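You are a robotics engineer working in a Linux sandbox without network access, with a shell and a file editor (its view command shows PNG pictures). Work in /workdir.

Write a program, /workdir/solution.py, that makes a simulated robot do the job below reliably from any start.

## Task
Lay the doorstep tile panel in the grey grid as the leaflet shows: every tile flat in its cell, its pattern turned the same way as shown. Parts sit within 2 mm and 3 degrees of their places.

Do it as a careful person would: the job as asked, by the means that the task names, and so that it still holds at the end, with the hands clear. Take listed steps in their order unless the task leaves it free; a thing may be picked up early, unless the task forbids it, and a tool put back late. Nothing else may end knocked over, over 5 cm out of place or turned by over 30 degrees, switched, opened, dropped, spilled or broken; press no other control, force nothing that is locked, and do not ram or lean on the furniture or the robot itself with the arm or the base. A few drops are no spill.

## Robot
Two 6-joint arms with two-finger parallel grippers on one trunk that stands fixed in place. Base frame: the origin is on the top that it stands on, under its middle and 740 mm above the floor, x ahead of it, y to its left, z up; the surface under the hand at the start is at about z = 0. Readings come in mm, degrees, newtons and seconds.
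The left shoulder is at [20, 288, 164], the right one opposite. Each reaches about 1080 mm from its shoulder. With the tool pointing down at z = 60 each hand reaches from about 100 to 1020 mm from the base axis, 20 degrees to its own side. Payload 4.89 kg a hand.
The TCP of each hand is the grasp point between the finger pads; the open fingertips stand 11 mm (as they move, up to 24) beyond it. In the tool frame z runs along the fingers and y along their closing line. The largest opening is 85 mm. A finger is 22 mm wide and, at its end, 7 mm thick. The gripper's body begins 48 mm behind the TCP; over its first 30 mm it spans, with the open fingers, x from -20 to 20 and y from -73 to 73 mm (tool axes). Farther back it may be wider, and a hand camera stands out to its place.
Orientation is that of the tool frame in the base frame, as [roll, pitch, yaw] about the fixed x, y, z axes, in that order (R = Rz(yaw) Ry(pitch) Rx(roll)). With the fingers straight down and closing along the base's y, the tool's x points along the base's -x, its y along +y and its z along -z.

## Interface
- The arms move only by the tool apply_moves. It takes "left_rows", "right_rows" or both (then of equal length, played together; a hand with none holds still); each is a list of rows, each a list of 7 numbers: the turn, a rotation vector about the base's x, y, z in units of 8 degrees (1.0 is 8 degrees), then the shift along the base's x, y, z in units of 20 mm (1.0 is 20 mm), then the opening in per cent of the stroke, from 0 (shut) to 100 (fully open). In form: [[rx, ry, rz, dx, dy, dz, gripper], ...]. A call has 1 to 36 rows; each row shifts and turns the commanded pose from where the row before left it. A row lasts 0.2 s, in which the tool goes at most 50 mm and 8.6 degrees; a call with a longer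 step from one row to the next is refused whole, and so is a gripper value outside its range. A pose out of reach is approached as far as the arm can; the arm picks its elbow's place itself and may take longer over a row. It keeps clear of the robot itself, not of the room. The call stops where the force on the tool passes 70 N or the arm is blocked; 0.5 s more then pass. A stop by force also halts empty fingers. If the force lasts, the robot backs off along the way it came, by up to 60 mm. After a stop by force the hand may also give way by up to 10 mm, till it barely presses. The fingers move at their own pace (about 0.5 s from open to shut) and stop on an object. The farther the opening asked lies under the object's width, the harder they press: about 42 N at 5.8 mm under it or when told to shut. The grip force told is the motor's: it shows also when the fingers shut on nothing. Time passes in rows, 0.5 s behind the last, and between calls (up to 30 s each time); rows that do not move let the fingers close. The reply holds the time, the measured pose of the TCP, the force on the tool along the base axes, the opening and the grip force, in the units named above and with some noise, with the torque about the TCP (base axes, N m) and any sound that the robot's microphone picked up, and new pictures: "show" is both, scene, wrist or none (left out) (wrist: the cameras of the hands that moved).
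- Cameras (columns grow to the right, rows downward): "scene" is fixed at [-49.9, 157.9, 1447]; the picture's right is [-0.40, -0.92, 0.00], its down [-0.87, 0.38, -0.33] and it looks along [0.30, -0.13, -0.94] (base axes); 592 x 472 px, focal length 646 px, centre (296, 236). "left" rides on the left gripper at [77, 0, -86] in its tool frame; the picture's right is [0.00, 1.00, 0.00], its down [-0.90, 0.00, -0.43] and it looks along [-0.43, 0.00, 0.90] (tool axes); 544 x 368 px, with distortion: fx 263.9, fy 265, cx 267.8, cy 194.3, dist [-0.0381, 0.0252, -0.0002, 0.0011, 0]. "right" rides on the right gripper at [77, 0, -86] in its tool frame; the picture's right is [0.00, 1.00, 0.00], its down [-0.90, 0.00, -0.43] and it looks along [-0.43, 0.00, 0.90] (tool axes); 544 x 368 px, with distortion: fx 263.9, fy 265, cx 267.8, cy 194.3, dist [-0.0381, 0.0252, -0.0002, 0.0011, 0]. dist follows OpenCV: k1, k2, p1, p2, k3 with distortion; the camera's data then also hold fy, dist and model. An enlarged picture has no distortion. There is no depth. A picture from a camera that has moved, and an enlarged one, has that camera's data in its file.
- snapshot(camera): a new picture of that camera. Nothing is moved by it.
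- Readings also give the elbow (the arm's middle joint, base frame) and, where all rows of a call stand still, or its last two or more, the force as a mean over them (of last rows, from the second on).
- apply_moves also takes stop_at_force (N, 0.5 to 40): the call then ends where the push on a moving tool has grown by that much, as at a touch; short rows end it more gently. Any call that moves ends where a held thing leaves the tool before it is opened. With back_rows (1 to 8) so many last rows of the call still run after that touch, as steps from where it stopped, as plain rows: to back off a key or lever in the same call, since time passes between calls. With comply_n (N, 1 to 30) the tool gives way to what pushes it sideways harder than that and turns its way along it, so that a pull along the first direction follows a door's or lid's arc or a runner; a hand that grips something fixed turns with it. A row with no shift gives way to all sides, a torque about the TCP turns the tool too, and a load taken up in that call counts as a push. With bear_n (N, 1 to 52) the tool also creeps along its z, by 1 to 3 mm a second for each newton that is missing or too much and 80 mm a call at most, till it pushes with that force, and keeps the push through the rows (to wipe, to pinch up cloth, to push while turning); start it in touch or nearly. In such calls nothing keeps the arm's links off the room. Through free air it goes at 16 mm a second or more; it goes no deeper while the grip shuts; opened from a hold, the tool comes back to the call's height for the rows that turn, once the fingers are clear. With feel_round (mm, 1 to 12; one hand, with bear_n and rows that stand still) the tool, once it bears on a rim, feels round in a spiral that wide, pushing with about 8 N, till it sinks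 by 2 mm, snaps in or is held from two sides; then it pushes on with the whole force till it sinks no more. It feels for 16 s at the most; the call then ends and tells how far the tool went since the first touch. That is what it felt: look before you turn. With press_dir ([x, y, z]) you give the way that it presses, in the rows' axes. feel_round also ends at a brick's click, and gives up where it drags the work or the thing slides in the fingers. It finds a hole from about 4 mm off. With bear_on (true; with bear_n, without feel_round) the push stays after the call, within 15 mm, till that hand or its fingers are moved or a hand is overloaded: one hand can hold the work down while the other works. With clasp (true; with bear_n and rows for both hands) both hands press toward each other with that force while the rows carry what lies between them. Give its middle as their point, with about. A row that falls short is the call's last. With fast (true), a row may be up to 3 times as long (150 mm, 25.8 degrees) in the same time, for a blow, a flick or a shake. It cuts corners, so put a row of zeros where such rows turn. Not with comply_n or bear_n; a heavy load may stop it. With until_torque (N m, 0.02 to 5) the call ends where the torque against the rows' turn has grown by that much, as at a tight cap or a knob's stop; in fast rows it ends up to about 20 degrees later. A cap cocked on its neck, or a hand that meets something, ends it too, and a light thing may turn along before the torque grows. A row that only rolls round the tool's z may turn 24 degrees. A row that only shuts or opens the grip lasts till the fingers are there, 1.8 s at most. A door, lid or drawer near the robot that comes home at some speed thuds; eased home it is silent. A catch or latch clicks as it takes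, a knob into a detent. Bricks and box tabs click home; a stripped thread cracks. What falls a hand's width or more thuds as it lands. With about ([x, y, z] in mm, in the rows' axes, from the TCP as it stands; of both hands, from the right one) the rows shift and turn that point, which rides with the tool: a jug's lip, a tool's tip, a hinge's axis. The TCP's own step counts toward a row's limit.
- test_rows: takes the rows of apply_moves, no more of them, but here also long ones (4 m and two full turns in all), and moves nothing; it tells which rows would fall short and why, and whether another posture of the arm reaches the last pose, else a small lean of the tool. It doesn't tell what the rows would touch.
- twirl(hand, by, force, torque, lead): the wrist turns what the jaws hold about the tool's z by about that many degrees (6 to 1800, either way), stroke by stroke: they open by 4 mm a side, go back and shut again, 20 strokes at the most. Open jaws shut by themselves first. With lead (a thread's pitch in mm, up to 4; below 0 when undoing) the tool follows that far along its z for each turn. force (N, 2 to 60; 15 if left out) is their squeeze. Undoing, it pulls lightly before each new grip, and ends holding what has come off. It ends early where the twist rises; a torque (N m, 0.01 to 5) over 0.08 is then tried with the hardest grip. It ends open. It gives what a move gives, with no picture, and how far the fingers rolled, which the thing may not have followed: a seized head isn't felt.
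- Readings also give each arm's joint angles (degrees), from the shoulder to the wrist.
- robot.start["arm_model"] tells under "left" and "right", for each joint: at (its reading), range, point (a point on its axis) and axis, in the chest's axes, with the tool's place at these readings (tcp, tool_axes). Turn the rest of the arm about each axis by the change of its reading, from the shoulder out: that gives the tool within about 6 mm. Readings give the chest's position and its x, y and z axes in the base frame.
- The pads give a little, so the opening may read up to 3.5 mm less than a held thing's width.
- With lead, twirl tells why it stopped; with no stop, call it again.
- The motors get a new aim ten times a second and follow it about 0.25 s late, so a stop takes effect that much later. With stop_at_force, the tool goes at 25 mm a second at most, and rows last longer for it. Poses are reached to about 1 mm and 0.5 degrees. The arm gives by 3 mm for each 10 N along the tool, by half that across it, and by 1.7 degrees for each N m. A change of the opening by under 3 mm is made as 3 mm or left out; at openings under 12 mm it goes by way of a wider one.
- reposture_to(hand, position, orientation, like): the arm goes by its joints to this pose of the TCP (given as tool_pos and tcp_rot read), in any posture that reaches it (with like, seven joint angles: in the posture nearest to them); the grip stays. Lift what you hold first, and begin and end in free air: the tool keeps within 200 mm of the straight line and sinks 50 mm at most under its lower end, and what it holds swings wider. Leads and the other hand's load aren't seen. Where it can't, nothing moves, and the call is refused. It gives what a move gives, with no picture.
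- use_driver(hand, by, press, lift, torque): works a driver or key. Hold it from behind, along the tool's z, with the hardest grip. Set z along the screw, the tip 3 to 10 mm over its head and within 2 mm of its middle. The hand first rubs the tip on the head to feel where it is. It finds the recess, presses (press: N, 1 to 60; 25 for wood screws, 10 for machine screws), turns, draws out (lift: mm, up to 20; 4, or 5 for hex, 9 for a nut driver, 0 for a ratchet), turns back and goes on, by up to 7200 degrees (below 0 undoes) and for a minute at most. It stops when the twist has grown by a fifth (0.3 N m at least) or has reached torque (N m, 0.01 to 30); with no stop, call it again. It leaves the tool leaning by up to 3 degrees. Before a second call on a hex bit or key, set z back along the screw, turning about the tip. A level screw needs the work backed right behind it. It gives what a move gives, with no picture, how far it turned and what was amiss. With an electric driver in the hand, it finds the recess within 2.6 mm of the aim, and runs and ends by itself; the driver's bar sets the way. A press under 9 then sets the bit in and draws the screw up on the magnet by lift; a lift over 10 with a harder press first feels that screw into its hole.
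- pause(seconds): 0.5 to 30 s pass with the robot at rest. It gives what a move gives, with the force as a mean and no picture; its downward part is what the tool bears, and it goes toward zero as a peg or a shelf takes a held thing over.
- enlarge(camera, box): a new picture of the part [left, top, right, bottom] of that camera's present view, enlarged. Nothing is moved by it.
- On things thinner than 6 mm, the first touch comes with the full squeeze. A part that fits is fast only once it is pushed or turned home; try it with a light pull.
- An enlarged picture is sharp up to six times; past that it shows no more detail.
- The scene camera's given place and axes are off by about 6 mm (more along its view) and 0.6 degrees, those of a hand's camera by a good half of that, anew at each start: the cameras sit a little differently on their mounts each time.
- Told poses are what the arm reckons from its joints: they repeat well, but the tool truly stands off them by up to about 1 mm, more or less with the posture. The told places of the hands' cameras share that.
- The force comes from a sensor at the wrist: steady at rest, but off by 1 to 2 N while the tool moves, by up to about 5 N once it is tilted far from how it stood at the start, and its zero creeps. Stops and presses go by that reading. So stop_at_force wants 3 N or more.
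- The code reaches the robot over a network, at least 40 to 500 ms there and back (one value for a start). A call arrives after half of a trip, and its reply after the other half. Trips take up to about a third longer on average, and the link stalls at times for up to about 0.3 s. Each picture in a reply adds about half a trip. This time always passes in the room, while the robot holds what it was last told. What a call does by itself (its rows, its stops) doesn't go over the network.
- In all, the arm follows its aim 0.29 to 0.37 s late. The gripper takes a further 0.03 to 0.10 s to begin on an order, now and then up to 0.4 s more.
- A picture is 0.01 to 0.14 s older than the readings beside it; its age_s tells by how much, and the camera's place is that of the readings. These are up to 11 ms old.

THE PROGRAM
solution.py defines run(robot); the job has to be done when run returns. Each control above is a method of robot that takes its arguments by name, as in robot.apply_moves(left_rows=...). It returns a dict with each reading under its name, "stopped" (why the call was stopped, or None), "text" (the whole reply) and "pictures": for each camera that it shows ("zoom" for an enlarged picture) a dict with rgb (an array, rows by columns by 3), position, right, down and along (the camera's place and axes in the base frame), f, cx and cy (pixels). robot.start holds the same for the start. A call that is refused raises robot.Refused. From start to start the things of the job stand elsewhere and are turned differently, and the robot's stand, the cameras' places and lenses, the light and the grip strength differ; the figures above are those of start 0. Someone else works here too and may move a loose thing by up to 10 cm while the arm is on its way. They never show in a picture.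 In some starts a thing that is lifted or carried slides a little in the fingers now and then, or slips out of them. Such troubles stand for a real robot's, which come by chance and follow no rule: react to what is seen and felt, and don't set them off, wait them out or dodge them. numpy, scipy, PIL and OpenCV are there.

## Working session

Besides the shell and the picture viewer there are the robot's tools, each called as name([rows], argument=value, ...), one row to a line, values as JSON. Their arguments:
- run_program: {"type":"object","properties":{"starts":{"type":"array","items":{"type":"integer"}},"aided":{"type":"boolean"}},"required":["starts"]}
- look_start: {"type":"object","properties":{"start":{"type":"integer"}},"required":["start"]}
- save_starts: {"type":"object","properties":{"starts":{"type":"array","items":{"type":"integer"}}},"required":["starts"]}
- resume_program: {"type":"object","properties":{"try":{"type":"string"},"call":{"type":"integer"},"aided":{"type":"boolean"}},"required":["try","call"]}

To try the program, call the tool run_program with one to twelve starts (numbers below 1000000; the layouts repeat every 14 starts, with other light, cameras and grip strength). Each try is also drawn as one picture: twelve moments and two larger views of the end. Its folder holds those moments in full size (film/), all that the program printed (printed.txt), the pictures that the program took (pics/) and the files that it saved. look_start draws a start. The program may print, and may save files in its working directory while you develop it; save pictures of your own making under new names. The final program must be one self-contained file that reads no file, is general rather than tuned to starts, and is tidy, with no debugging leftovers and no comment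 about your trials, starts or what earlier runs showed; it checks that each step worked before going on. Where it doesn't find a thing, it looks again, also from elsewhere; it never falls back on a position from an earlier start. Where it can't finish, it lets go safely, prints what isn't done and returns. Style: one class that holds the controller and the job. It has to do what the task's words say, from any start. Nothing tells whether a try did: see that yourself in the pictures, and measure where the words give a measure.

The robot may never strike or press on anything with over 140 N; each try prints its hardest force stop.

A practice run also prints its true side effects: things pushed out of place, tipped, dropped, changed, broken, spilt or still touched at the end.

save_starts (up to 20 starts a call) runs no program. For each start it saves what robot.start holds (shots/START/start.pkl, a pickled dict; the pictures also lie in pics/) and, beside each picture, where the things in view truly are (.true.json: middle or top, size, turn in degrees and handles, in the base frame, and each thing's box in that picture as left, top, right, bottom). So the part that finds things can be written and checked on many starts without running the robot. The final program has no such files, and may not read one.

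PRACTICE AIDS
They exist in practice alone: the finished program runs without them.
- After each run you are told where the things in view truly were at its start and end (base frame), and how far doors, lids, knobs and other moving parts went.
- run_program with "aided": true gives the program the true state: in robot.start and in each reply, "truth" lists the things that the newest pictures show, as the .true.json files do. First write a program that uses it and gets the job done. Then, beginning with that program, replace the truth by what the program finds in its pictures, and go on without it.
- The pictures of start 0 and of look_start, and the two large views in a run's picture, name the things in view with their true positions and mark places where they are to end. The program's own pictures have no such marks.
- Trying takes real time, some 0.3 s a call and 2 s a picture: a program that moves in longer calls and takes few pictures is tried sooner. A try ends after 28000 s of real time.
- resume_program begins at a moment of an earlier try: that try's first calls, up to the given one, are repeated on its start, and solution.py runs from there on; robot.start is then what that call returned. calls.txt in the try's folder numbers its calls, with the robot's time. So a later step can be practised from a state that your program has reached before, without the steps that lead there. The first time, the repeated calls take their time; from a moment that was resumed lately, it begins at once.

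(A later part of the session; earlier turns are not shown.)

```bash
cd /workdir/dev; wc -l a_head.py b_vision.py c_robot.py d_see.py e_job.py tail.py; cat a_head.py; cat b_vision.py
```

```text
  349 a_head.py
  250 b_vision.py
  285 c_robot.py
  216 d_see.py
  422 e_job.py
   62 tail.py
 1584 total
"""Lays the doorstep tile panel in its grey grid, step by step as on the leaflet.

The hand cameras find the grid, the leaflet and the tiles. The tiles end 3 mm
apart, so each is held by the top few millimetres of its sides, measured in the
hand, lowered into the mouth of its cell, let go and then inspected.
Lengths are in mm, angles in degrees, poses are 4 x 4 matrices.
"""
import functools
import itertools
from types import SimpleNamespace

import cv2
import numpy as np
from scipy.ndimage import gaussian_filter1d
from scipy.optimize import least_squares
from scipy.spatial.transform import Rotation

# ------------------------------------------------------------------ the robot
SIDE = {"left": 1, "right": -1}
OTHER = {"left": "right", "right": "left"}
UPPER_ARM, FOREARM, WRIST_LINK, WRIST_TO_TCP = 425.0, 392.0, 100.0, 242.0
UPPER_ARM_OFFSET, FOREARM_OFFSET, WRIST_OFFSET = 138.0, 7.0, 134.0
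STROKE, FINGER_WIDTH = 85.0, 22.0
ROW_SHIFT, ROW_TURN, MAX_ROWS = 20.0, 8.0, 36
FINGERS_DOWN = np.diag([-1.0, 1.0, -1.0, 1.0])
HIGH = 330.0  # at this height the hand passes over everything on the table

# Balls (x, y, z, radius) that wrap the camera post between the arms.
POST_BALLS = np.array(
    [(0, 0, 12, 52), (0, 0, 50, 45), (-220, 0, 920, 140)]
    + [(-0.27 * rise, 0, 100 + rise, 22) for rise in range(0, 750, 25)], float)
POST_BAR_CENTRE, POST_BAR_HALF = (-20, 0, 91), (96, 29, 12)

# ----------------------------------------------------------------- the things
THICKNESS = 12.0
TABLE_TILE_TOP = 15.5  # a tile whose top is higher than this lies on something
RIB_TOP, RIB_HEIGHT = 11.0, 5.0
CELL_FLOOR = RIB_TOP - RIB_HEIGHT
LEAFLET_WIDTH, LEAFLET_LENGTH, LEAFLET_LEAN = 420.0, 297.0, 30.0
WORK_AREA = np.array([(-75.0, -625.0), (680.0, 625.0)])
GREY_AGAINST_WOOD = np.array([-0.12, -0.22, 0.0])
BEVEL = 0.2  # by so much a tile's flat top is smaller than its outline
GLINT = 0.6  # finer detail than this along an edge is only glint
RIM = 9.0  # the width of the band around a thing that should look unlike it

# How far each coordinate of pose() may be off when a fit begins.
ON_TABLE = (8, 8, 0.2, 15, 0.1, 0.1)
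ANYHOW = (8, 8, 6, 15, 8, 8)
IN_HAND = (3, 3, 0.1, 3, 0.1, 0.1)
IN_SEAT = (1, 1, 0.1, 1, 0.05, 0.05)
GRID_NEARBY = (2, 2, 0.7, 1, 0.15, 0.15)
MOUNT_SPREAD = (4, 4, 4, 0.4, 0.4, 0.4)

# -------------------------------------------------------------------- the job
SURVEY_SPOTS = [(360, 110), (420, 420), (170, 540), (100, 180)]  # and their mirror images
LOOK_BACK = 65.0  # this far back along the fingers, the camera has a tile in mid-picture
FINGER_ROOM = 14.0  # the opening beyond a tile's width
SQUEEZE = 10.0  # the opening asked under a tile's width
SHALLOW_GRIP = 4.0  # how far the fingertips reach down the sides of a tile that is to be laid
TOUCH_FORCE, RUB_FORCE, DRAG_FORCE = 4.0, 6.0, 9.0
DRAG_STROKE = 24
LEANS = (0, 15, 30, -15, 45, -30, 55)
ATTEMPTS = 20  # actions spent on one cell in one round
ROUNDS = 6


# ------------------------------------------------------------------- geometry
def pose(x=0.0, y=0.0, z=0.0, yaw=0.0, pitch=0.0, roll=0.0):
    matrix = np.eye(4)
    matrix[:3, :3] = Rotation.from_euler("ZYX", [yaw, pitch, roll], degrees=True).as_matrix()
    matrix[:3, 3] = x, y, z
    return matrix


def coordinates(matrix):
    """The arguments of pose() that give this matrix."""
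    return np.r_[matrix[:3, 3], Rotation.from_matrix(matrix[:3, :3]).as_euler("ZYX", degrees=True)]


def tool_pose(x, y, z, yaw=0.0, lean=0.0, roll=0.0):
    """The tool pointing down, leaning about the line on which the fingers close."""
    return pose(x, y, z, yaw, lean, roll) @ FINGERS_DOWN


def place(matrix, points):
    return np.asarray(points, float) @ matrix[:3, :3].T + matrix[:3, 3]


def raised(matrix, by):
    return pose(z=by) @ matrix


def wrap(angle, period=360.0):
    return (angle + period / 2) % period - period / 2


def turn_between(start, end):
    return Rotation.from_matrix(end[:3, :3] @ start[:3, :3].T).as_rotvec(degrees=True)


def distance(start, end):
    return np.linalg.norm(end[:3, 3] - start[:3, 3])


def close(start, end, shift, turn):
    return distance(start, end) < shift and np.linalg.norm(turn_between(start, end)) < turn


def straight(start, end, step):
    """Evenly spaced poses on the short way from start to end."""
    turn, shift = turn_between(start, end), end[:3, 3] - start[:3, 3]
    count = int(max(np.linalg.norm(shift) / step, np.linalg.norm(turn) / ROW_TURN)) + 1
    parts = np.arange(1, count + 1)[:, None] / count
    poses = np.tile(start, (count, 1, 1))
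    poses[:, :3, :3] = Rotation.from_rotvec(parts * turn, degrees=True).as_matrix() @ start[:3, :3]
    poses[:, :3, 3] += parts * shift
    return poses


def finger_reach(opening):
    """How far the fingertips stand beyond the TCP; they swing on a link."""
    return np.sqrt(57.05 ** 2 - (opening / 2 - 5) ** 2) - 32.7


def fingertip_height(tool, opening):
    """The height of the fingertips' lowest corner."""
    corners = np.c_[rectangle(FINGER_WIDTH, opening + 14), np.full(4, finger_reach(opening))]
    return place(tool, corners)[:, 2].min()


def hand_balls(opening):
    """Balls in the tool frame that wrap fingers (the first ten), palm, camera and wrist."""
    tip, knuckle = finger_reach(opening), 42 + 0.15 * opening
    finger = [(opening / 2 + 4, tip - 10, 11), (opening / 2 + 7, tip - 28, 13),
              (opening / 2 + 13, -22, 18), (knuckle, -48, 19), (knuckle, -74, 19)]
    balls = [(0, side * y, z, radius) for y, z, radius in finger for side in (1, -1)]
    balls += [(0, 0, -68, 30), (82, 0, -92, 21), (55, 0, -105, 10), (-46, 0, -95, 25)]
    balls += [(0, 0, z, 42) for z in range(-105, -270, -32)]
    return np.array(balls, float)


def carried(poses, balls):
    """Balls that ride on the tool, at each of its poses."""
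    centres = np.einsum("nij,bj->nbi", poses[:, :3, :3], balls[:, :3]) + poses[:, None, :3, 3]
    return np.concatenate([centres, np.broadcast_to(balls[:, 3:], (*centres.shape[:2], 1))], -1)


def ball_gaps(balls, others):
    """For each pose, the least gap between its balls and the others."""
    a, b = balls[..., :3], others[..., :3]
    squared = ((a ** 2).sum(-1)[..., :, None] + (b ** 2).sum(-1)[..., None, :]
               - 2 * a @ np.swapaxes(b, -1, -2))
    gaps = np.sqrt(np.maximum(squared, 0)) - balls[..., :, None, 3] - others[..., None, :, 3]
    return gaps.min((-1, -2))


def box_gaps(balls, box, half):
    """For each pose, the least gap between its balls and a box."""
    outside = np.abs(place(np.linalg.inv(box), balls[..., :3])) - half
    return (np.linalg.norm(np.maximum(outside, 0), axis=-1) - balls[..., 3]).min(-1)


def behind_balls(eye, points, balls):
    """Which points the balls hide from the eye."""
    rays = points - eye
    length = np.linalg.norm(rays, axis=-1, keepdims=True)
    centres = balls[:, :3] - eye
    ahead = (rays / length) @ centres.T
    nearest = np.clip(ahead, 0, length)
    return ((centres ** 2).sum(-1) - 2 * ahead * nearest + nearest ** 2 < balls[:, 3] ** 2).any(-1)


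def behind_solid(eye, points, frame, faces):
    """Which points a convex solid hides; a face is (outward normal, offset) in its frame."""
    to_frame = np.linalg.inv(frame)
    eye = place(to_frame, eye)
    room = faces[:, 3] - faces[:, :3] @ eye
    rate = (place(to_frame, points) - eye) @ faces[:, :3].T
    crossing = room / np.where(abs(rate) < 1e-9, 1e-9, rate)
    enters = np.where(rate <= -1e-9, crossing, 0).max(-1)
    return enters < np.where(rate > -1e-9, crossing, 1).min(-1).clip(max=1)


def box_faces(half):
    return np.c_[np.r_[np.eye(3), -np.eye(3)], np.r_[half, half]]


# ------------------------------------------------- the tiles and their cells
def rectangle(length, width):
    return np.array([(1, 1), (-1, 1), (-1, -1), (1, -1)]) * (length / 2, width / 2)


def disc(x, y, radius):
    angles = np.radians(np.arange(0, 360, 7.5))
    return np.c_[np.cos(angles), np.sin(angles)] * radius + (x, y)


def side_faces(polygon):
    """The sides of a convex, anticlockwise polygon as (outward normal, offset)."""
    along = np.roll(polygon, -1, 0) - polygon
    normals = np.c_[along[:, 1], -along[:, 0]] / np.linalg.norm(along, axis=1)[:, None]
    return np.c_[normals, np.zeros(len(polygon)), (normals * polygon).sum(1)]


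def signed_depth(faces, points):
    """How far points lie inside a polygon's sides (below 0: outside)."""
    sides = faces[faces[:, 2] == 0]
    return (sides[:, 3] - points[..., :2] @ sides[:, :2].T).min(-1)


def paint_at(layers, points):
    paint = np.full(points.shape[:-1], "", "U5")
    inside = signed_depth(side_faces(layers[0][1]), points) > 0
    for colour, polygon in layers:
        paint[inside & (signed_depth(side_faces(polygon), points) > 0)] = colour
    return paint


def edge_marks(layers, spacing):
    """Points on the outline and the pattern's edges, with normals and the colour they leave."""
    points, normals, colours = [], [], []
    for index, (_, polygon) in enumerate(layers):
        lengths = np.linalg.norm(np.roll(polygon, -1, 0) - polygon, axis=1)
        starts = np.r_[0, np.cumsum(lengths)]
        for run in np.arange(spacing / 2, starts[-1], spacing):
            side = np.searchsorted(starts, run) - 1
            normal = side_faces(polygon)[side, :2]
            tangent = np.array([-normal[1], normal[0]])
            point = polygon[side] + (run - starts[side]) * tangent
            normal = normal if index == 0 else -normal
            beside = point + np.outer((-spacing / 2, 0, spacing / 2), tangent)
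            before, after = (set(paint_at(layers, beside + way * normal)) for way in (-1.2, 1.2))
            if len(before) == len(after) == 1 and before != after and before != {""} \
                    and (index == 0 or after != {""}):
                points.append([*point, 0])
                normals.append([*normal, 0])
                colours += before
    return np.array(points), np.array(normals), np.array(colours)


def flat_shape(layers, period, grips=(), thickness=THICKNESS, spacing=2.5, bevel=BEVEL):
    """A prism whose top, at z = 0, is painted in layers; the first layer is its outline.

    It looks the same again after turning by the period. A grip is the yaw of a tool
    that holds it by two opposite sides.
    """
    layers = [(colour, np.array(polygon, float)) for colour, polygon in layers]
    outline = layers[0][1]
    points, normals, leaves = edge_marks(layers, spacing)
    length, width = np.ptp(outline, axis=0)
    return SimpleNamespace(
        layers=layers, colours=list(dict.fromkeys(colour for colour, _ in layers)),
        corners=np.c_[outline, np.zeros(len(outline))], length=length, width=width,
        radius=np.linalg.norm(outline, axis=1).max(), period=period, grips=grips,
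        faces=np.r_[side_faces(outline), [(0, 0, 1, 0), (0, 0, -1, thickness)]],
        points=points, normals=normals, leaves=leaves, spacing=spacing, bevel=bevel)


TWO_WAYS, FOUR_WAYS = (0, 180), (0, 90, 180, 270)
PETALS = [("blue", disc(x, y, 9.65)) for x, y in rectangle(22.6, 22.6)]
TEETH = [("black", [(x - 13.75, -12.5), (x + 13.75, -12.5), (x, 10)]) for x in np.arange(-2.5, 3) * 27.5]
SHAPES = {
    "triangle": flat_shape([("black", [(-26.08, -13.04), (26.08, -13.04), (0, 13.04)])], 360, TWO_WAYS),
    "flower": flat_shape([("cream", rectangle(56.4, 56.4)), *PETALS, ("cream", disc(0, 0, 7.8)),
                          ("red", disc(0, 0, 5.15))], 90, FOUR_WAYS),
    "green oblong": flat_shape([("green", rectangle(81, 39))], 180, TWO_WAYS),
    "red oblong": flat_shape([("red", rectangle(81, 39))], 180, TWO_WAYS),
    "sawtooth": flat_shape([("cream", rectangle(165, 25)), *TEETH], 360, TWO_WAYS),
    "fan": flat_shape([("cream", rectangle(39, 39)), ("blue", disc(19.5, 19.5, 34.3)),
                       ("cream", disc(19.5, 19.5, 22.6)), ("red", disc(19.5, 19.5, 14.8))], 360, FOUR_WAYS),
    "grid": flat_shape([("grey", rectangle(242.4, 186.8)), ("floor", rectangle(224, 168))], 180,
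                       thickness=RIB_TOP, spacing=6.0, bevel=0.0),
}
TILES = [kind for kind in SHAPES if kind != "grid"]
GRID, GRID_LUGS = SHAPES["grid"], side_faces(rectangle(290, 26))

# The leaflet's order: (tile, its top's pose over the middle of the grid's upper face).
SEATED = THICKNESS - RIB_HEIGHT
PANEL = (
    [("triangle", pose(yaw=yaw) @ pose(0, 44.24, SEATED)) for yaw in (45, 135, 225, 315)]
    + [("flower", pose(0, 0, SEATED, 45))]
    + [("green oblong", pose(yaw=yaw) @ pose(0, 63, SEATED)) for yaw in (90, 270)]
    + [("red oblong", pose(yaw=yaw) @ pose(0, 63, SEATED)) for yaw in (0, 180)]
    + [("sawtooth", pose(yaw=yaw) @ pose(0, 98, SEATED)) for yaw in (90, 270)]
    + [("fan", pose(yaw=yaw) @ pose(63, 63, SEATED)) for yaw in (0, 90, 180, 270)])


def around(frame, reach):
    return frame[:2, 3] + [[-reach], [reach]]


def same_looks(frame, period):
    return [frame @ pose(yaw=yaw) for yaw in range(0, 360, period)]


def nearest_turn(frame, like, period):
    return min(same_looks(frame, period), key=lambda turned: np.linalg.norm(turn_between(turned, like)))


def depth_in(tile, points):
    return signed_depth(SHAPES[tile.kind].faces, place(np.linalg.inv(tile.pose), points))


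def tile_at(kind, frame):
    return SimpleNamespace(kind=kind, pose=frame)


def on_table(tile):
    return tile.pose[2, 3] < TABLE_TILE_TOP


def seen_at(height, view, tile):
    """The level tile at that height which would show in the same spot of the picture."""
    eye, middle = view.camera[:3, 3], tile.pose[:3, 3]
    spot = eye + (middle - eye) * (eye[2] - height) / (eye[2] - middle[2])
    return tile_at(tile.kind, pose(*spot, coordinates(tile.pose)[3]))


def alike(tile, other, shift, turn):
    turned = nearest_turn(tile.pose, other.pose, SHAPES[tile.kind].period)
    return tile.kind == other.kind and close(turned, other.pose, shift, turn)


def collide(tile, other):
    """Whether two tiles can't both be where they are thought to be."""
    inside = max(depth_in(one, place(two.pose, 0.7 * SHAPES[two.kind].points)).max()
                 for one, two in ((tile, other), (other, tile)))
    return inside > 2 and abs(tile.pose[2, 3] - other.pose[2, 3]) < 3.5


def corner_shifts(kind, frame, goal):
    return place(frame, SHAPES[kind].corners) - place(goal, SHAPES[kind].corners)


def aside(kind, frame, goal):
    """How far the worst corner lies beside its place."""
    return np.linalg.norm(corner_shifts(kind, frame, goal)[:, :2], axis=1).max()


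def carry_height(kind):
    """Of a carried tile's underside: clear of laid tiles, yet low, so that a fall does little."""
    return 21 + SHAPES[kind].length / 22


def spine(kind, count):
    """Points along the middle of a tile's top, each about half its width from its ends."""
    shape = SHAPES[kind]
    return np.outer(np.linspace(-1, 1, count), ((shape.length - shape.width) / 2, 0, 0))


# -------------------------------------------------------------------- cameras
def camera_pose(picture):
    camera = np.eye(4)
    axes = np.array([picture["right"], picture["down"], picture["along"]]).T
    camera[:3, :3] = Rotation.from_matrix(axes).as_matrix()
    camera[:3, 3] = picture["position"]
    return camera


def camera_view(picture):
    return SimpleNamespace(
        image=np.asarray(picture["rgb"], np.float32), told=camera_pose(picture),
        focal=np.array([picture["f"], picture.get("fy") or picture["f"]]),
        centre=np.array([picture["cx"], picture["cy"]]) - 0.5,
        dist=np.zeros(5) if picture.get("dist") is None else np.array(picture["dist"]))


def project(camera, view, points):
    """Pixels of the points; those outside the lens's field come out far off the picture."""
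    local = (points - camera[:3, 3]) @ camera[:3, :3]
    x, y = np.moveaxis(local[..., :2] / np.maximum(local[..., 2:], 1), -1, 0).clip(-3, 3)
    k1, k2, p1, p2, k3 = view.dist
    r2 = np.minimum(x * x + y * y, 2)
    radial = 1 + r2 * (k1 + r2 * (k2 + r2 * k3))
    bent = [x * radial + 2 * p1 * x * y + p2 * (r2 + 2 * x * x),
            y * radial + 2 * p2 * x * y + p1 * (r2 + 2 * y * y)]
    return np.stack(bent, -1) * view.focal + view.centre


def sample(view, image, points, outside=0.0):
    """The values of an image of this view at a 2-d array of points."""
    pixels = project(view.camera, view, points).astype(np.float32)
    return cv2.remap(image, pixels, None, cv2.INTER_LINEAR, borderValue=(outside,) * 4)


def level_points(area, height, pixel):
    """A lattice of points, with rows along x, over a rectangle at that height."""
    x, y = np.meshgrid(*(np.arange(low, high, pixel) for low, high in np.transpose(area)))
    return np.dstack([x, y, np.full(x.shape, height)])


def ramp(values, low, high):
    return np.clip((values - low) / (high - low), 0, 1)


def tints(image):
    """Red over green, green over blue and brightness, all as logarithms."""
    red, green, blue = cv2.split(np.log(cv2.GaussianBlur(image, (0, 0), 0.7) + 4))
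    return cv2.merge([red - green, green - blue, (red + green + blue) / 3])


def colour_evidence(image, wood):
    """How much each pixel looks like each glaze, judged against the table's wood."""
    tint = tints(image)
    bare = np.linalg.norm(tint[..., :2] - wood[:2], axis=-1) < 0.06
    if bare.mean() > 0.05:
        wood = np.median(tint[bare], 0)
    warm, yellow, light = cv2.split((tint - wood - GREY_AGAINST_WOOD).astype(np.float32))
    red = ramp(warm, 0.19, 0.30)
    green = ramp(-warm, 0.05, 0.13) * ramp(yellow, -0.08, 0.0)
    blue = ramp(-warm - yellow, 0.12, 0.28) * ramp(-yellow, 0.0, 0.1)
    plain = (1 - red) * (1 - green) * (1 - blue)
    neutral = ramp(np.hypot(warm, yellow), 0.18, 0.09) * plain
    grey = ramp(np.hypot(warm + 0.03, yellow + 0.04), 0.2, 0.12)
    return {"red": red, "green": green, "blue": blue, "grey": grey, "floor": grey,
            "cream": ramp(light, 0.15, 0.35) * ramp(yellow, 0.0, 0.08) * plain,
            "black": neutral * ramp(light, 0.42, 0.27),
            "ground": ramp(np.hypot(warm - 0.12, yellow - 0.22), 0.24, 0.15),
            "white": ramp(light, 0.18, 0.36) * ramp(np.hypot(warm, yellow), 0.22, 0.14)}


@functools.cache
def template(kind, pixel):
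    """Weights, one layer per colour and a last one for the rim around the shape."""
    shape = SHAPES[kind]
    size = int((shape.radius + RIM) / pixel) + 1
    points = np.mgrid[-3 * size - 1:3 * size + 2, -3 * size - 1:3 * size + 2].T * pixel / 3
    paint, outside = paint_at(shape.layers, points), -signed_depth(shape.faces, points)
    layers = [paint == colour for colour in shape.colours] + [(outside > RIM / 3) & (outside < RIM)]
    shares = [0.6 / len(shape.colours)] * len(shape.colours) + [0.4]
    fine = np.dstack([9 * share * layer / layer.sum() for share, layer in zip(shares, layers)])
    return cv2.resize(fine.astype(np.float32), (2 * size + 1,) * 2, interpolation=cv2.INTER_AREA)


def best_matches(kind, maps, pixel):
    """Where a shape fits maps of colour evidence: (score, row, column, yaw) for each peak."""
    shape, weights = SHAPES[kind], template(kind, pixel)
    own = [maps[colour] for colour in shape.colours]
    evidence = cv2.merge(own + [maps["ground"] * (1 - own[0])])
    step = np.clip(np.degrees(2 * pixel / shape.radius), 2, 12)
    yaws = np.linspace(0, shape.period, int(shape.period / step), endpoint=False)
    size = len(weights) // 2
    turned = [cv2.warpAffine(weights, cv2.getRotationMatrix2D((size, size), -yaw, 1), weights.shape[:2])
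              for yaw in yaws]
    any_way = np.mean(turned, 0)
    likely = np.ones(own[0].shape, bool)
    for layer, colour in enumerate(own):
        expected = (any_way[..., layer] * weights[..., layer]).sum() / weights[..., layer].max()
        likely &= cv2.filter2D(colour, -1, any_way[..., layer], borderType=cv2.BORDER_CONSTANT) > 0.45 * expected
    evidence = np.pad(evidence, ((size, size), (size, size), (0, 0)))
    matches = []
    for left, top, width, height, _ in cv2.connectedComponentsWithStats(likely.astype(np.uint8))[2][1:]:
        window = evidence[top:top + height + 2 * size, left:left + width + 2 * size]
        scores = np.array([cv2.matchTemplate(window, weight, cv2.TM_CCORR) for weight in turned])
        best = scores.max(0)
        peaks = (best > 0.7) & (best == cv2.dilate(best, np.ones((int(size * 1.4),) * 2)))
        matches += [(best[row, column], top + row, left + column, yaws[scores[:, row, column].argmax()])
                    for row, column in np.argwhere(peaks)]
    return matches


def outline_matches(kind, image, seen, pixel):
    """Like best_matches, but for a plain tile's edges alone, whatever its colour."""
    shape = SHAPES[kind]
    size = int(shape.radius / pixel) + 2
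    light = cv2.GaussianBlur(np.log(image + 8), (0, 0), 0.7)
    slopes = np.stack([cv2.Sobel(light, -1, dx, 1 - dx) / (8 * pixel) for dx in (1, 0)], -1)
    slopes *= cv2.erode(seen.astype(np.uint8), np.ones((5, 5)))[..., None, None]

    @functools.cache
    def steps(facing):
        if facing is None:
            step = np.where(seen, np.linalg.norm(slopes, axis=(2, 3)), 1)
        else:
            across, along = np.moveaxis(np.linalg.norm(slopes @ pose(yaw=facing)[:2, :2], axis=2), -1, 0)
            step = cv2.dilate((across - 1.5 * along).clip(0), np.ones((3, 3)))
        return np.pad(step / (step + 0.05), size)

    def mean_step(points, facing=None):
        offsets = np.rint(points[:, :2] / pixel).astype(int) + size
        return sum(steps(facing)[y:y + len(seen), x:x + len(seen[0])] for x, y in offsets) / len(points)

    middle = shape.corners.mean(0)
    inner = np.r_[0.3 * (shape.points[::3] - middle), 0.65 * (shape.points[::2] - middle)] + middle
    facings = np.degrees(np.arctan2(shape.normals[:, 1], shape.normals[:, 0])).round()
    yaws, scores = np.arange(0, shape.period, 7.5), []
    for yaw in yaws:
        rim = place(pose(yaw=yaw), shape.points)
        sides = [mean_step(rim[facings == facing], (facing + yaw) % 180) for facing in set(facings)]
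        scores.append((np.min(sides, 0) + np.mean(sides, 0)) / 2 - mean_step(place(pose(yaw=yaw), inner)))
    best, turn = np.max(scores, 0), yaws[np.argmax(scores, 0)]
    peaks = (best > 0.3) & (best == cv2.dilate(best, np.ones((int(size * 0.7),) * 2)))
    return [(best[row, column], row, column, turn[row, column]) for row, column in np.argwhere(peaks)]


def visible(view, points):
    """Which points lie in the picture with nothing in front of them."""
    eye = view.camera[:3, 3]
    pixels = project(view.camera, view, points)
    seen = ((pixels > 2) & (pixels < np.array(view.image.shape[1::-1]) - 3)).all(-1)
    hidden = behind_balls(eye, points[seen], view.blockers)
    for frame, faces in view.solids + [(tile.pose, SHAPES[tile.kind].faces) for tile in view.tiles]:
        hidden |= behind_solid(eye, points[seen], frame, faces)
    seen[seen] = ~hidden
    return seen


def find_edges(view, shape, frame, reach, feet):
    """Looks across each edge mark of a shape at that pose for the step in colour.

    With feet, the lower edges of the walls that face the camera are looked for too.
    """
    eye = place(np.linalg.inv(frame), view.camera[:3, 3])
    normals, leaves = shape.normals, shape.leaves
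    outline = signed_depth(shape.faces, shape.points) < 0.1
    marks = shape.points - shape.bevel * normals * outline[:, None]
    if feet:
        wall = outline & (((eye - marks) * normals).sum(1) > 0.2 * eye[2])
        marks = np.r_[marks, shape.points[wall] - (0, 0, shape.faces[-1, 3])]
        normals, leaves = np.r_[normals, normals[wall]], np.r_[leaves, [""] * wall.sum()]
    seen = visible(view, place(frame, marks[:, None] + normals[:, None] * [[-1.5], [1.5]])).all(1)
    marks, normals, leaves = marks[seen], normals[seen], leaves[seen]
    if not seen.any():
        return None
    tangents = np.cross(normals, (0, 0, 1))
    grain = np.linalg.norm(eye - marks, axis=1).mean() / view.focal[0]
    step, reach = max(grain, GLINT) / 3, max(reach, 1.5 * grain)
    count = int(reach / step) + 9
    across = np.arange(-count, count + 1) * step
    lines = marks[:, None] + across[:, None] * normals[:, None]
    profile = np.mean([sample(view, view.image, place(frame, lines + along * tangents[:, None]))
                       for along in np.linspace(-0.4, 0.4, 5) * shape.spacing], 0)
    slope = 3 * np.linalg.norm(gaussian_filter1d(profile, 2, axis=1, order=1), axis=-1)

    # Of several steps, the right one is that which leaves the colour found farther in. Gloss varies
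    # over a tile, so the colour of the whole and that of the neighbourhood both count.
    inner = sample(view, view.image, place(frame, marks - shape.spacing * 0.7 * normals)[None])[0]
    leaving = np.ones_like(slope)
    for colour in set(leaves) - {""}:
        group = leaves == colour
        nearby = np.linalg.norm(marks[group, None] - marks[group], axis=-1).argsort(1)[:, :7]
        expected = np.stack([np.median(inner[group], 0) + 0 * inner[group], np.median(inner[group][nearby], 1)])
        unlike = np.linalg.norm(np.roll(profile[group], 7, 1) - expected[:, :, None], axis=-1)
        unlike /= 8 + 0.12 * np.linalg.norm(expected, axis=-1, keepdims=True)
        leaving[group] = 1 / (1 + unlike.min(0) ** 2)
    peaks = (slope >= np.roll(slope, 1, 1)) & (slope > np.roll(slope, -1, 1)) & (abs(across) <= reach)
    merit = peaks * slope / (slope + 10) * leaving * np.exp(-0.5 * (across / reach) ** 2)
    index = merit[:, 1:-1].argmax(1) + 1
    before, at, after = (slope[np.arange(len(marks)), index + shift] for shift in (-1, 0, 1))
    offset = across[index] + step * 0.5 * (before - after) / np.minimum(before + after - 2 * at, -1e-6)
    found = (merit.max(1) > 0.03) & (at > 2.5)
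    points = marks + np.where(found, offset, 0)[:, None] * normals
    pixels = project(view.camera, view, place(frame, points))
    along = project(view.camera, view, place(frame, points + tangents)) - pixels
    return SimpleNamespace(
        view=view, marks=marks, pixels=pixels, found=found, grain=grain,
        weight=found * at / (at + 5) * np.where(leaves == "", 0.5, 1),
        across=along[:, ::-1] * (1, -1) / np.linalg.norm(along, axis=1)[:, None] * grain)


def fit_shape(views, shape, start, spread, reaches, feet=False, mount_spread=(), hints=None):
    """The pose near start at which a shape's edges fit the pictures best.

    The spreads say how far each coordinate may be off. With mount_spread the views' camera
    is corrected as well, and hints say where each view shows the shape before that.
    The support is the share of the top's edges in view that fit.
    """
    spreads = np.r_[spread, mount_spread]
    values = np.zeros(len(spreads))
    cameras = {id(view): view.camera for view in views}

    def misses(values):
        frame, mount = start @ pose(*values[:6]), pose(*values[6:])
        return np.concatenate([
            ((project(cameras[id(edge.view)] @ mount, edge.view, place(frame, edge.marks))
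              - edge.pixels) * edge.across).sum(1) for edge in edges])

    def costs(values):
        miss = misses(values)
        return np.r_[weights * miss / np.hypot(1, miss / outlying) / 0.15, values / spreads]

    for reach in reaches:
        frames = hints or [start @ pose(*values[:6])] * len(views)
        edges = [find_edges(view, shape, frame, reach, feet) for view, frame in zip(views, frames)]
        edges = [edge for edge in edges if edge]
        if not edges:
            return SimpleNamespace(pose=start, mount=np.eye(4), support=0.0, shown=0.0)
        weights = np.concatenate([edge.weight for edge in edges])
        outlying, hints = 20 if hints else max(reach / 2.5, 0.7), None
        values = least_squares(costs, values, x_scale=spreads.clip(max=1), max_nfev=12).x
        for view in views:
            view.camera = cameras[id(view)] @ pose(*values[6:])
    tolerance = np.concatenate([edge.found * (0.3 + 0.5 * max(edge.grain, GLINT)) for edge in edges])
    top = np.concatenate([edge.marks[:, 2] == 0 for edge in edges])
    return SimpleNamespace(
        pose=start @ pose(*values[:6]), mount=pose(*values[6:]),
        support=(abs(misses(values)) < tolerance)[top].sum() / max(top.sum(), 1),
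        shown=max((edge.marks[:, 2] == 0).sum() for edge in edges) / len(shape.points))
```

```bash
cd /workdir/dev; cat c_robot.py
```

```text
class TileLayer:
    """Drives both arms and lays the panel."""

    def __init__(self, robot):
        self.robot, self.reading = robot, robot.start
        model, chest = robot.start["arm_model"], np.array(robot.start["chest position"])
        axes = np.array(robot.start["chest axes"])
        self.base = {hand: chest + model[hand]["point"][0] @ axes for hand in SIDE}
        self.joint_range = {hand: np.delete(model[hand]["range"], 2, 0) for hand in SIDE}
        self.lens = {hand: camera_view(robot.start["pictures"][hand]) for hand in SIDE}
        self.nominal_mount = {hand: np.linalg.inv(self.tool(hand)) @ self.lens[hand].told for hand in SIDE}
        self.mount_error = {hand: np.eye(4) for hand in SIDE}
        self.opening = {hand: STROKE for hand in SIDE}
        self.held = {hand: None for hand in SIDE}
        self.wood, self.grid = {}, {}  # as each hand's camera sees them
        self.leaflet = self.site = self.last_seen = None
        self.loose, self.laid = [], []
        self.random = np.random.default_rng(0)

    # ---------------------------------------------------------- arm model
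    def tool(self, hand):
        roll, pitch, yaw = self.reading[hand + "_tcp_rot"]
        return pose(*self.reading[hand + "_tool_pos"], yaw, pitch, roll)

    def width(self, hand):
        return min(self.reading[hand + "_grip_width"], STROKE)

    def posture(self, hand, poses, opening=STROKE):
        """Joint angles and wrapping balls of an arm (elbow up) for each tool pose."""
        side, base = SIDE[hand], self.base[hand]
        poses = np.asarray(poses).reshape(-1, 4, 4)
        up = np.array([0.0, 0.0, 1.0])
        along = poses[:, :3, 2]
        centre = poses[:, :3, 3] - WRIST_TO_TCP * along - base
        radius = np.hypot(centre[:, 0], centre[:, 1])
        swing = np.arctan2(centre[:, 1], centre[:, 0]) + side * np.arcsin(
            np.minimum(WRIST_OFFSET / radius, 1))
        ahead = np.stack([np.cos(swing), np.sin(swing), 0 * swing], -1)
        inward = -side * np.cross(up, ahead)
        link = -side * np.cross(along, inward)
        link /= np.linalg.norm(link, axis=-1, keepdims=True)
        wrist = centre - WRIST_LINK * link
        out, high = (wrist * ahead).sum(-1), wrist[:, 2]
        bend = (out ** 2 + high ** 2 - UPPER_ARM ** 2 - FOREARM ** 2) / (2 * UPPER_ARM * FOREARM)
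        elbow = np.arccos(np.clip(bend, -1, 1))
        shoulder = np.arctan2(out, high) - np.arctan2(
            FOREARM * np.sin(elbow), UPPER_ARM + FOREARM * np.cos(elbow))
        joints = np.degrees(np.stack([
            -side * swing, shoulder, elbow,
            shoulder + elbow + np.arctan2(link[:, 2], (link * ahead).sum(-1)),
            np.arccos(np.clip((along * inward).sum(-1), -1, 1)),
            -side * np.arctan2((link * poses[:, :3, 1]).sum(-1), -(link * poses[:, :3, 0]).sum(-1)),
        ], -1))
        low, top = self.joint_range[hand].T
        valid = ((joints > low + 3) & (joints < top - 3)).all(-1)
        valid &= (radius > WRIST_OFFSET + 15) & (joints[:, 2] > 14) & (abs(joints[:, 4] - 90) < 70)

        def chain(start, end, count, size):
            points = np.stack([start + t * (end - start) for t in np.linspace(0, 1, count)], 1)
            return np.concatenate([base + points, np.full((len(poses), count, 1), size)], -1)

        knee = UPPER_ARM * (np.sin(shoulder)[:, None] * ahead + np.cos(shoulder)[:, None] * up)
        wrist_root = wrist - (WRIST_OFFSET - FOREARM_OFFSET) * inward
        arm = SimpleNamespace(
            joints=joints, valid=valid,
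            shoulder=chain(40 * inward, 158 * inward, 4, 61),
            upper=chain(UPPER_ARM_OFFSET * inward, UPPER_ARM_OFFSET * inward + knee, 11, 52),
            elbow=chain(knee + 20 * inward, knee + 147 * inward, 4, 58),
            forearm=chain(knee + FOREARM_OFFSET * inward, wrist_root - 20 * inward, 10, 43),
            wrist=np.concatenate([chain(wrist_root, wrist - 35 * inward, 3, 42),
                                  chain(wrist - 10 * link, wrist + 62 * link, 3, 42)], 1),
            hand=carried(poses, hand_balls(opening)))
        arm.links = np.concatenate([arm.shoulder, arm.upper, arm.elbow, arm.forearm, arm.wrist], 1)
        return arm

    def pedestal(self, hand):
        x, y, _ = self.base[hand]
        rings = [(5, 76), (45, 78), (75, 76), (105, 70), (140, 62), (180, 61)]
        return np.array([(x, y, z, radius) for z, radius in rings])

    def arm_balls(self, hand, tool):
        arm = self.posture(hand, tool)
        return np.concatenate([self.pedestal(hand), arm.links[0], arm.hand[0]])

    def boxes(self):
        """The post's bar, and the leaflet with its stand (or wherever they might be)."""
        bar = pose(*POST_BAR_CENTRE), POST_BAR_HALF
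        if self.leaflet is None:
            return [bar, (pose(600, 0, 140), (200, 500, 140))]
        middle = self.leaflet @ pose(LEAFLET_LENGTH / 2, 0, -85)
        return [bar, (middle, (LEAFLET_LENGTH / 2 + 3, LEAFLET_WIDTH / 2, 85))]

    def clearance(self, hand, poses, opening, other_tool=None):
        """For each pose, the room to spare beyond the safety margins (below 0: unsafe)."""
        arm = self.posture(hand, poses, opening)
        end = np.concatenate([arm.wrist, arm.hand], 1)
        moving = np.concatenate([arm.links, arm.hand], 1)
        other = OTHER[hand]
        other_arm = self.arm_balls(other, self.tool(other) if other_tool is None else other_tool)
        gaps = [ball_gaps(end, self.pedestal(hand)) - 21, ball_gaps(end, arm.shoulder) - 16,
                ball_gaps(end, arm.upper) - 42, ball_gaps(arm.hand, arm.forearm) - 24,
                ball_gaps(moving, other_arm) - 42, (end[..., 2] - end[..., 3])[:, 10:].min(1) - 14]
        if self.held[hand] is not None:
            load = carried(np.asarray(poses).reshape(-1, 4, 4), self.held[hand].balls)
            gaps.append(ball_gaps(load, self.pedestal(hand)))
            moving = np.concatenate([moving, load], 1)
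        gaps += [ball_gaps(moving, POST_BALLS) - 8, ball_gaps(arm.links, POST_BALLS) - 30]
        gaps += [box_gaps(moving, box, half) - 8 for box, half in self.boxes()]
        if self.leaflet is not None:
            gaps.append(self.leaflet[0, 3] + 210 - (moving[..., 0] + moving[..., 3]).max(1))
        return np.where(arm.valid, np.min(gaps, 0), -np.inf)

    # ------------------------------------------------------------- motion
    def rows(self, hand, poses):
        grip, rows = 100 * self.opening[hand] / STROKE, []
        for last, target in zip([self.tool(hand), *poses], poses):
            shift = target[:3, 3] - last[:3, 3]
            rows.append([*turn_between(last, target) / ROW_TURN, *shift / ROW_SHIFT, grip])
        return np.array(rows).tolist()

    def play(self, hand, poses, rest=2, **options):
        """Runs through the poses and rests for some rows; tells whether nothing stopped it."""
        rows = self.rows(hand, [*poses] + [poses[-1]] * rest)
        for first in range(0, len(rows), MAX_ROWS):
            options[hand + "_rows"] = rows[first:first + MAX_ROWS]
            self.reading = self.robot.apply_moves(**options)
            if self.reading["stopped"]:
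                return False
        return True

    def slide(self, hand, goal, step=25.0, **options):
        return self.play(hand, straight(self.tool(hand), goal, step), **options)

    def set_opening(self, hand, opening):
        self.opening[hand] = float(np.clip(opening, 0, STROKE))
        self.play(hand, [self.tool(hand)])

    def unwound(self, hand, tool):
        """The tool's coordinates, with the yaw counted as the wrist is wound."""
        values = coordinates(tool @ FINGERS_DOWN)
        joints = self.posture(hand, tool).joints[0]
        wound = SIDE[hand] * (joints[5] - joints[0])
        values[3] = wound + wrap(values[3] - wound)
        return values

    def detours(self, hand, start, goal):
        """Ways from start to goal as lists of coordinates, the plainest first."""
        side = SIDE[hand]
        hubs = [(330, 120), (330, 330), (220, 150), (400, 500)]
        for lift in (0, 60, 150, HIGH):
            height = min(max(start[2], goal[2]) + lift, max(start[2], goal[2], HIGH))
            ends = [np.r_[stop[:2], height, stop[3:]] for stop in (start, goal)]
            for chosen in [[]] + [[hub] for hub in hubs] + list(itertools.permutations(hubs, 2)):
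                yaws = np.linspace(start[3], goal[3], len(chosen) + 2)[1:]
                vias = [np.array([x, side * y, height, yaw, 0, 0]) for (x, y), yaw in zip(chosen, yaws)]
                yield [start, *vias, goal]
                yield [start, ends[0], *vias, ends[1], goal]
        spread = np.array([120, 120, 0, 50, 15, 0])
        for _ in range(300):
            vias = [end + spread * self.random.normal(size=6) for end in (start, goal)]
            for via in vias:
                via[2] += self.random.uniform(0, 200)
            yield [start, *vias, goal]

    def route(self, hand, goal):
        """Poses that lead safely to the goal, or None."""
        opening = max(self.opening[hand], self.width(hand))
        allowed = min(0, self.clearance(hand, self.tool(hand), opening)[0] - 1)
        if self.clearance(hand, goal, opening)[0] < allowed:
            return None
        step, refusals = 45 if self.held[hand] is None else 30, 0
        for stops in self.detours(hand, self.unwound(hand, self.tool(hand)), self.unwound(hand, goal)):
            path = []
            for start, end in zip(stops, stops[1:]):
                change = end - start
                turn = np.hypot(abs(change[3]) + abs(change[5]), change[4])
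                count = max(np.linalg.norm(change[:3]) / step, turn / ROW_TURN)
                path += list(np.linspace(start, end, int(np.ceil(count)) + 1)[1:])
            poses = np.array([tool_pose(*values) for values in path] or [goal])
            winding = np.diff(self.posture(hand, [self.tool(hand), *poses]).joints[:, 5])
            if abs(winding).max() < 90 and self.clearance(hand, poses, opening).min() >= allowed:
                if self.in_reach(hand, poses):
                    return poses
                refusals += 1
                if refusals == 4:
                    break
        return None

    def in_reach(self, hand, poses):
        """Whether the robot's own guard lets the tool through these poses."""
        poses = poses[::-1][::len(poses) // MAX_ROWS + 1][::-1]
        try:
            reply = self.robot.test_rows(**{hand + "_rows": self.rows(hand, poses)})
        except self.robot.Refused:
            return False
        return "fall short" not in reply["text"]

    def go(self, hand, goal):
        """Moves along a safe route; tells whether the tool arrived."""
        poses = self.route(hand, goal)
        if poses is None:
            return False
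        self.play(hand, poses)
        return close(self.tool(hand), goal, 4, 2)

    def parking(self, hand):
        side = SIDE[hand]
        return tool_pose(*self.base[hand][:2] + (380, side * 190), HIGH, side * 45)

    def parked(self, hand):
        return close(self.tool(hand), self.parking(hand), 10, 5)

    def by_turn(self, hand, tools):
        """The tool poses in the order of how little the wrist has to turn."""
        here = self.unwound(hand, self.tool(hand))[3]
        return sorted(tools, key=lambda tool: abs(self.unwound(hand, tool)[3] - here))

    def park(self, hand):
        return self.parked(hand) or self.go(hand, self.parking(hand))

    def rise(self, hand):
        tool = self.tool(hand)
        self.slide(hand, raised(tool, max(HIGH - tool[2, 3], 0)))

    # ------------------------------------------------------------ cameras
    def furnish(self, view, hand, tool):
        """Tells a view where its camera stands and what may be in its way."""
        width, other = self.width(hand), OTHER[hand]
        arm = self.posture(hand, tool, width)
        view.hand, view.tool, view.camera = hand, tool, view.told @ self.mount_error[hand]
        view.blockers = np.concatenate([arm.links[0], arm.hand[0, 4:11], self.pedestal(hand), POST_BALLS,
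                                        self.arm_balls(other, self.tool(other))])
        fingers = [(tool @ pose(0, side * (width / 2 + 7), finger_reach(width) - 25), (12.5, 8, 26))
                   for side in (1, -1)]
        boxes = fingers + self.boxes()[:2 if self.leaflet is not None else 1]
        view.solids = [(box, box_faces(half)) for box, half in boxes]
        view.tiles = [tile_at(tile.kind, raised(tile.pose, -1.5)) for tile in self.laid]
        return view

    def look(self, hand, box=None):
        if box is None:
            reply = self.robot.snapshot(camera=hand)
        else:
            reply = self.robot.enlarge(camera=hand, box=[float(side) for side in box])
        return self.furnish(camera_view(*reply["pictures"].values()), hand, self.tool(hand))

    def aimed(self, hand, target, reach, yaw, lean):
        """The tool pose that shows the target above the fingers, from that far."""
        tool = tool_pose(0, 0, 0, yaw, lean)
        tool[:3, 3] = target - place(tool @ self.nominal_mount[hand], (0, -0.12 * reach, reach))
        return tool

    def look_closely(self, hand, kind, frame, margin):
        """An enlarged picture of the place where a tile should be."""
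        view = self.imagined(hand, self.tool(hand))
        corners = np.r_[SHAPES[kind].corners, SHAPES[kind].corners - (0, 0, THICKNESS)]
        pixels = project(view.camera, view, place(frame, corners))
        size = np.array(view.image.shape[1::-1])
        border = margin * view.focal[0] / distance(view.camera, frame)
        half = ((np.ptp(pixels, axis=0) / 2 + border) / size).max() * size
        if half[0] > 0.4 * size[0]:
            return self.look(hand)
        middle = np.clip((pixels.min(0) + pixels.max(0)) / 2, half, size - half)
        return self.look(hand, [*np.floor(middle - half).clip(0), *np.floor(middle + half)])

    def imagined(self, hand, tool):
        """The view that the camera would have with the tool at that pose."""
        view = SimpleNamespace(**{**vars(self.lens[hand]), "told": tool @ self.nominal_mount[hand]})
        return self.furnish(view, hand, tool)

    def peer(self, hand, target, reach, radius, chance=0.0):
        """Moves the camera to where it sees most around the target; tells whether it could."""
        spots = np.r_[disc(*target[:2], radius)[::2], disc(*target[:2], radius / 2)[::2]]
        spots = np.c_[spots, np.full(len(spots), target[2])]
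        here, options = self.unwound(hand, self.tool(hand)), []
        self.park(OTHER[hand])
        for yaw, lean in itertools.product(range(0, 360, 30), (-10, 5, 20)):
            tool = self.aimed(hand, np.asarray(target, float), reach, yaw, lean)
            if self.clearance(hand, tool, self.opening[hand])[0] > 0:
                share = visible(self.imagined(hand, tool), spots).mean()
                effort = abs(self.unwound(hand, tool)[3] - here[3]) / 4000 + abs(lean - 15) / 1000
                options.append((share - effort + chance * self.random.random(), tool))
        options.sort(key=lambda option: -option[0])
        return any(self.go(hand, tool) for _, tool in options[:6])
```

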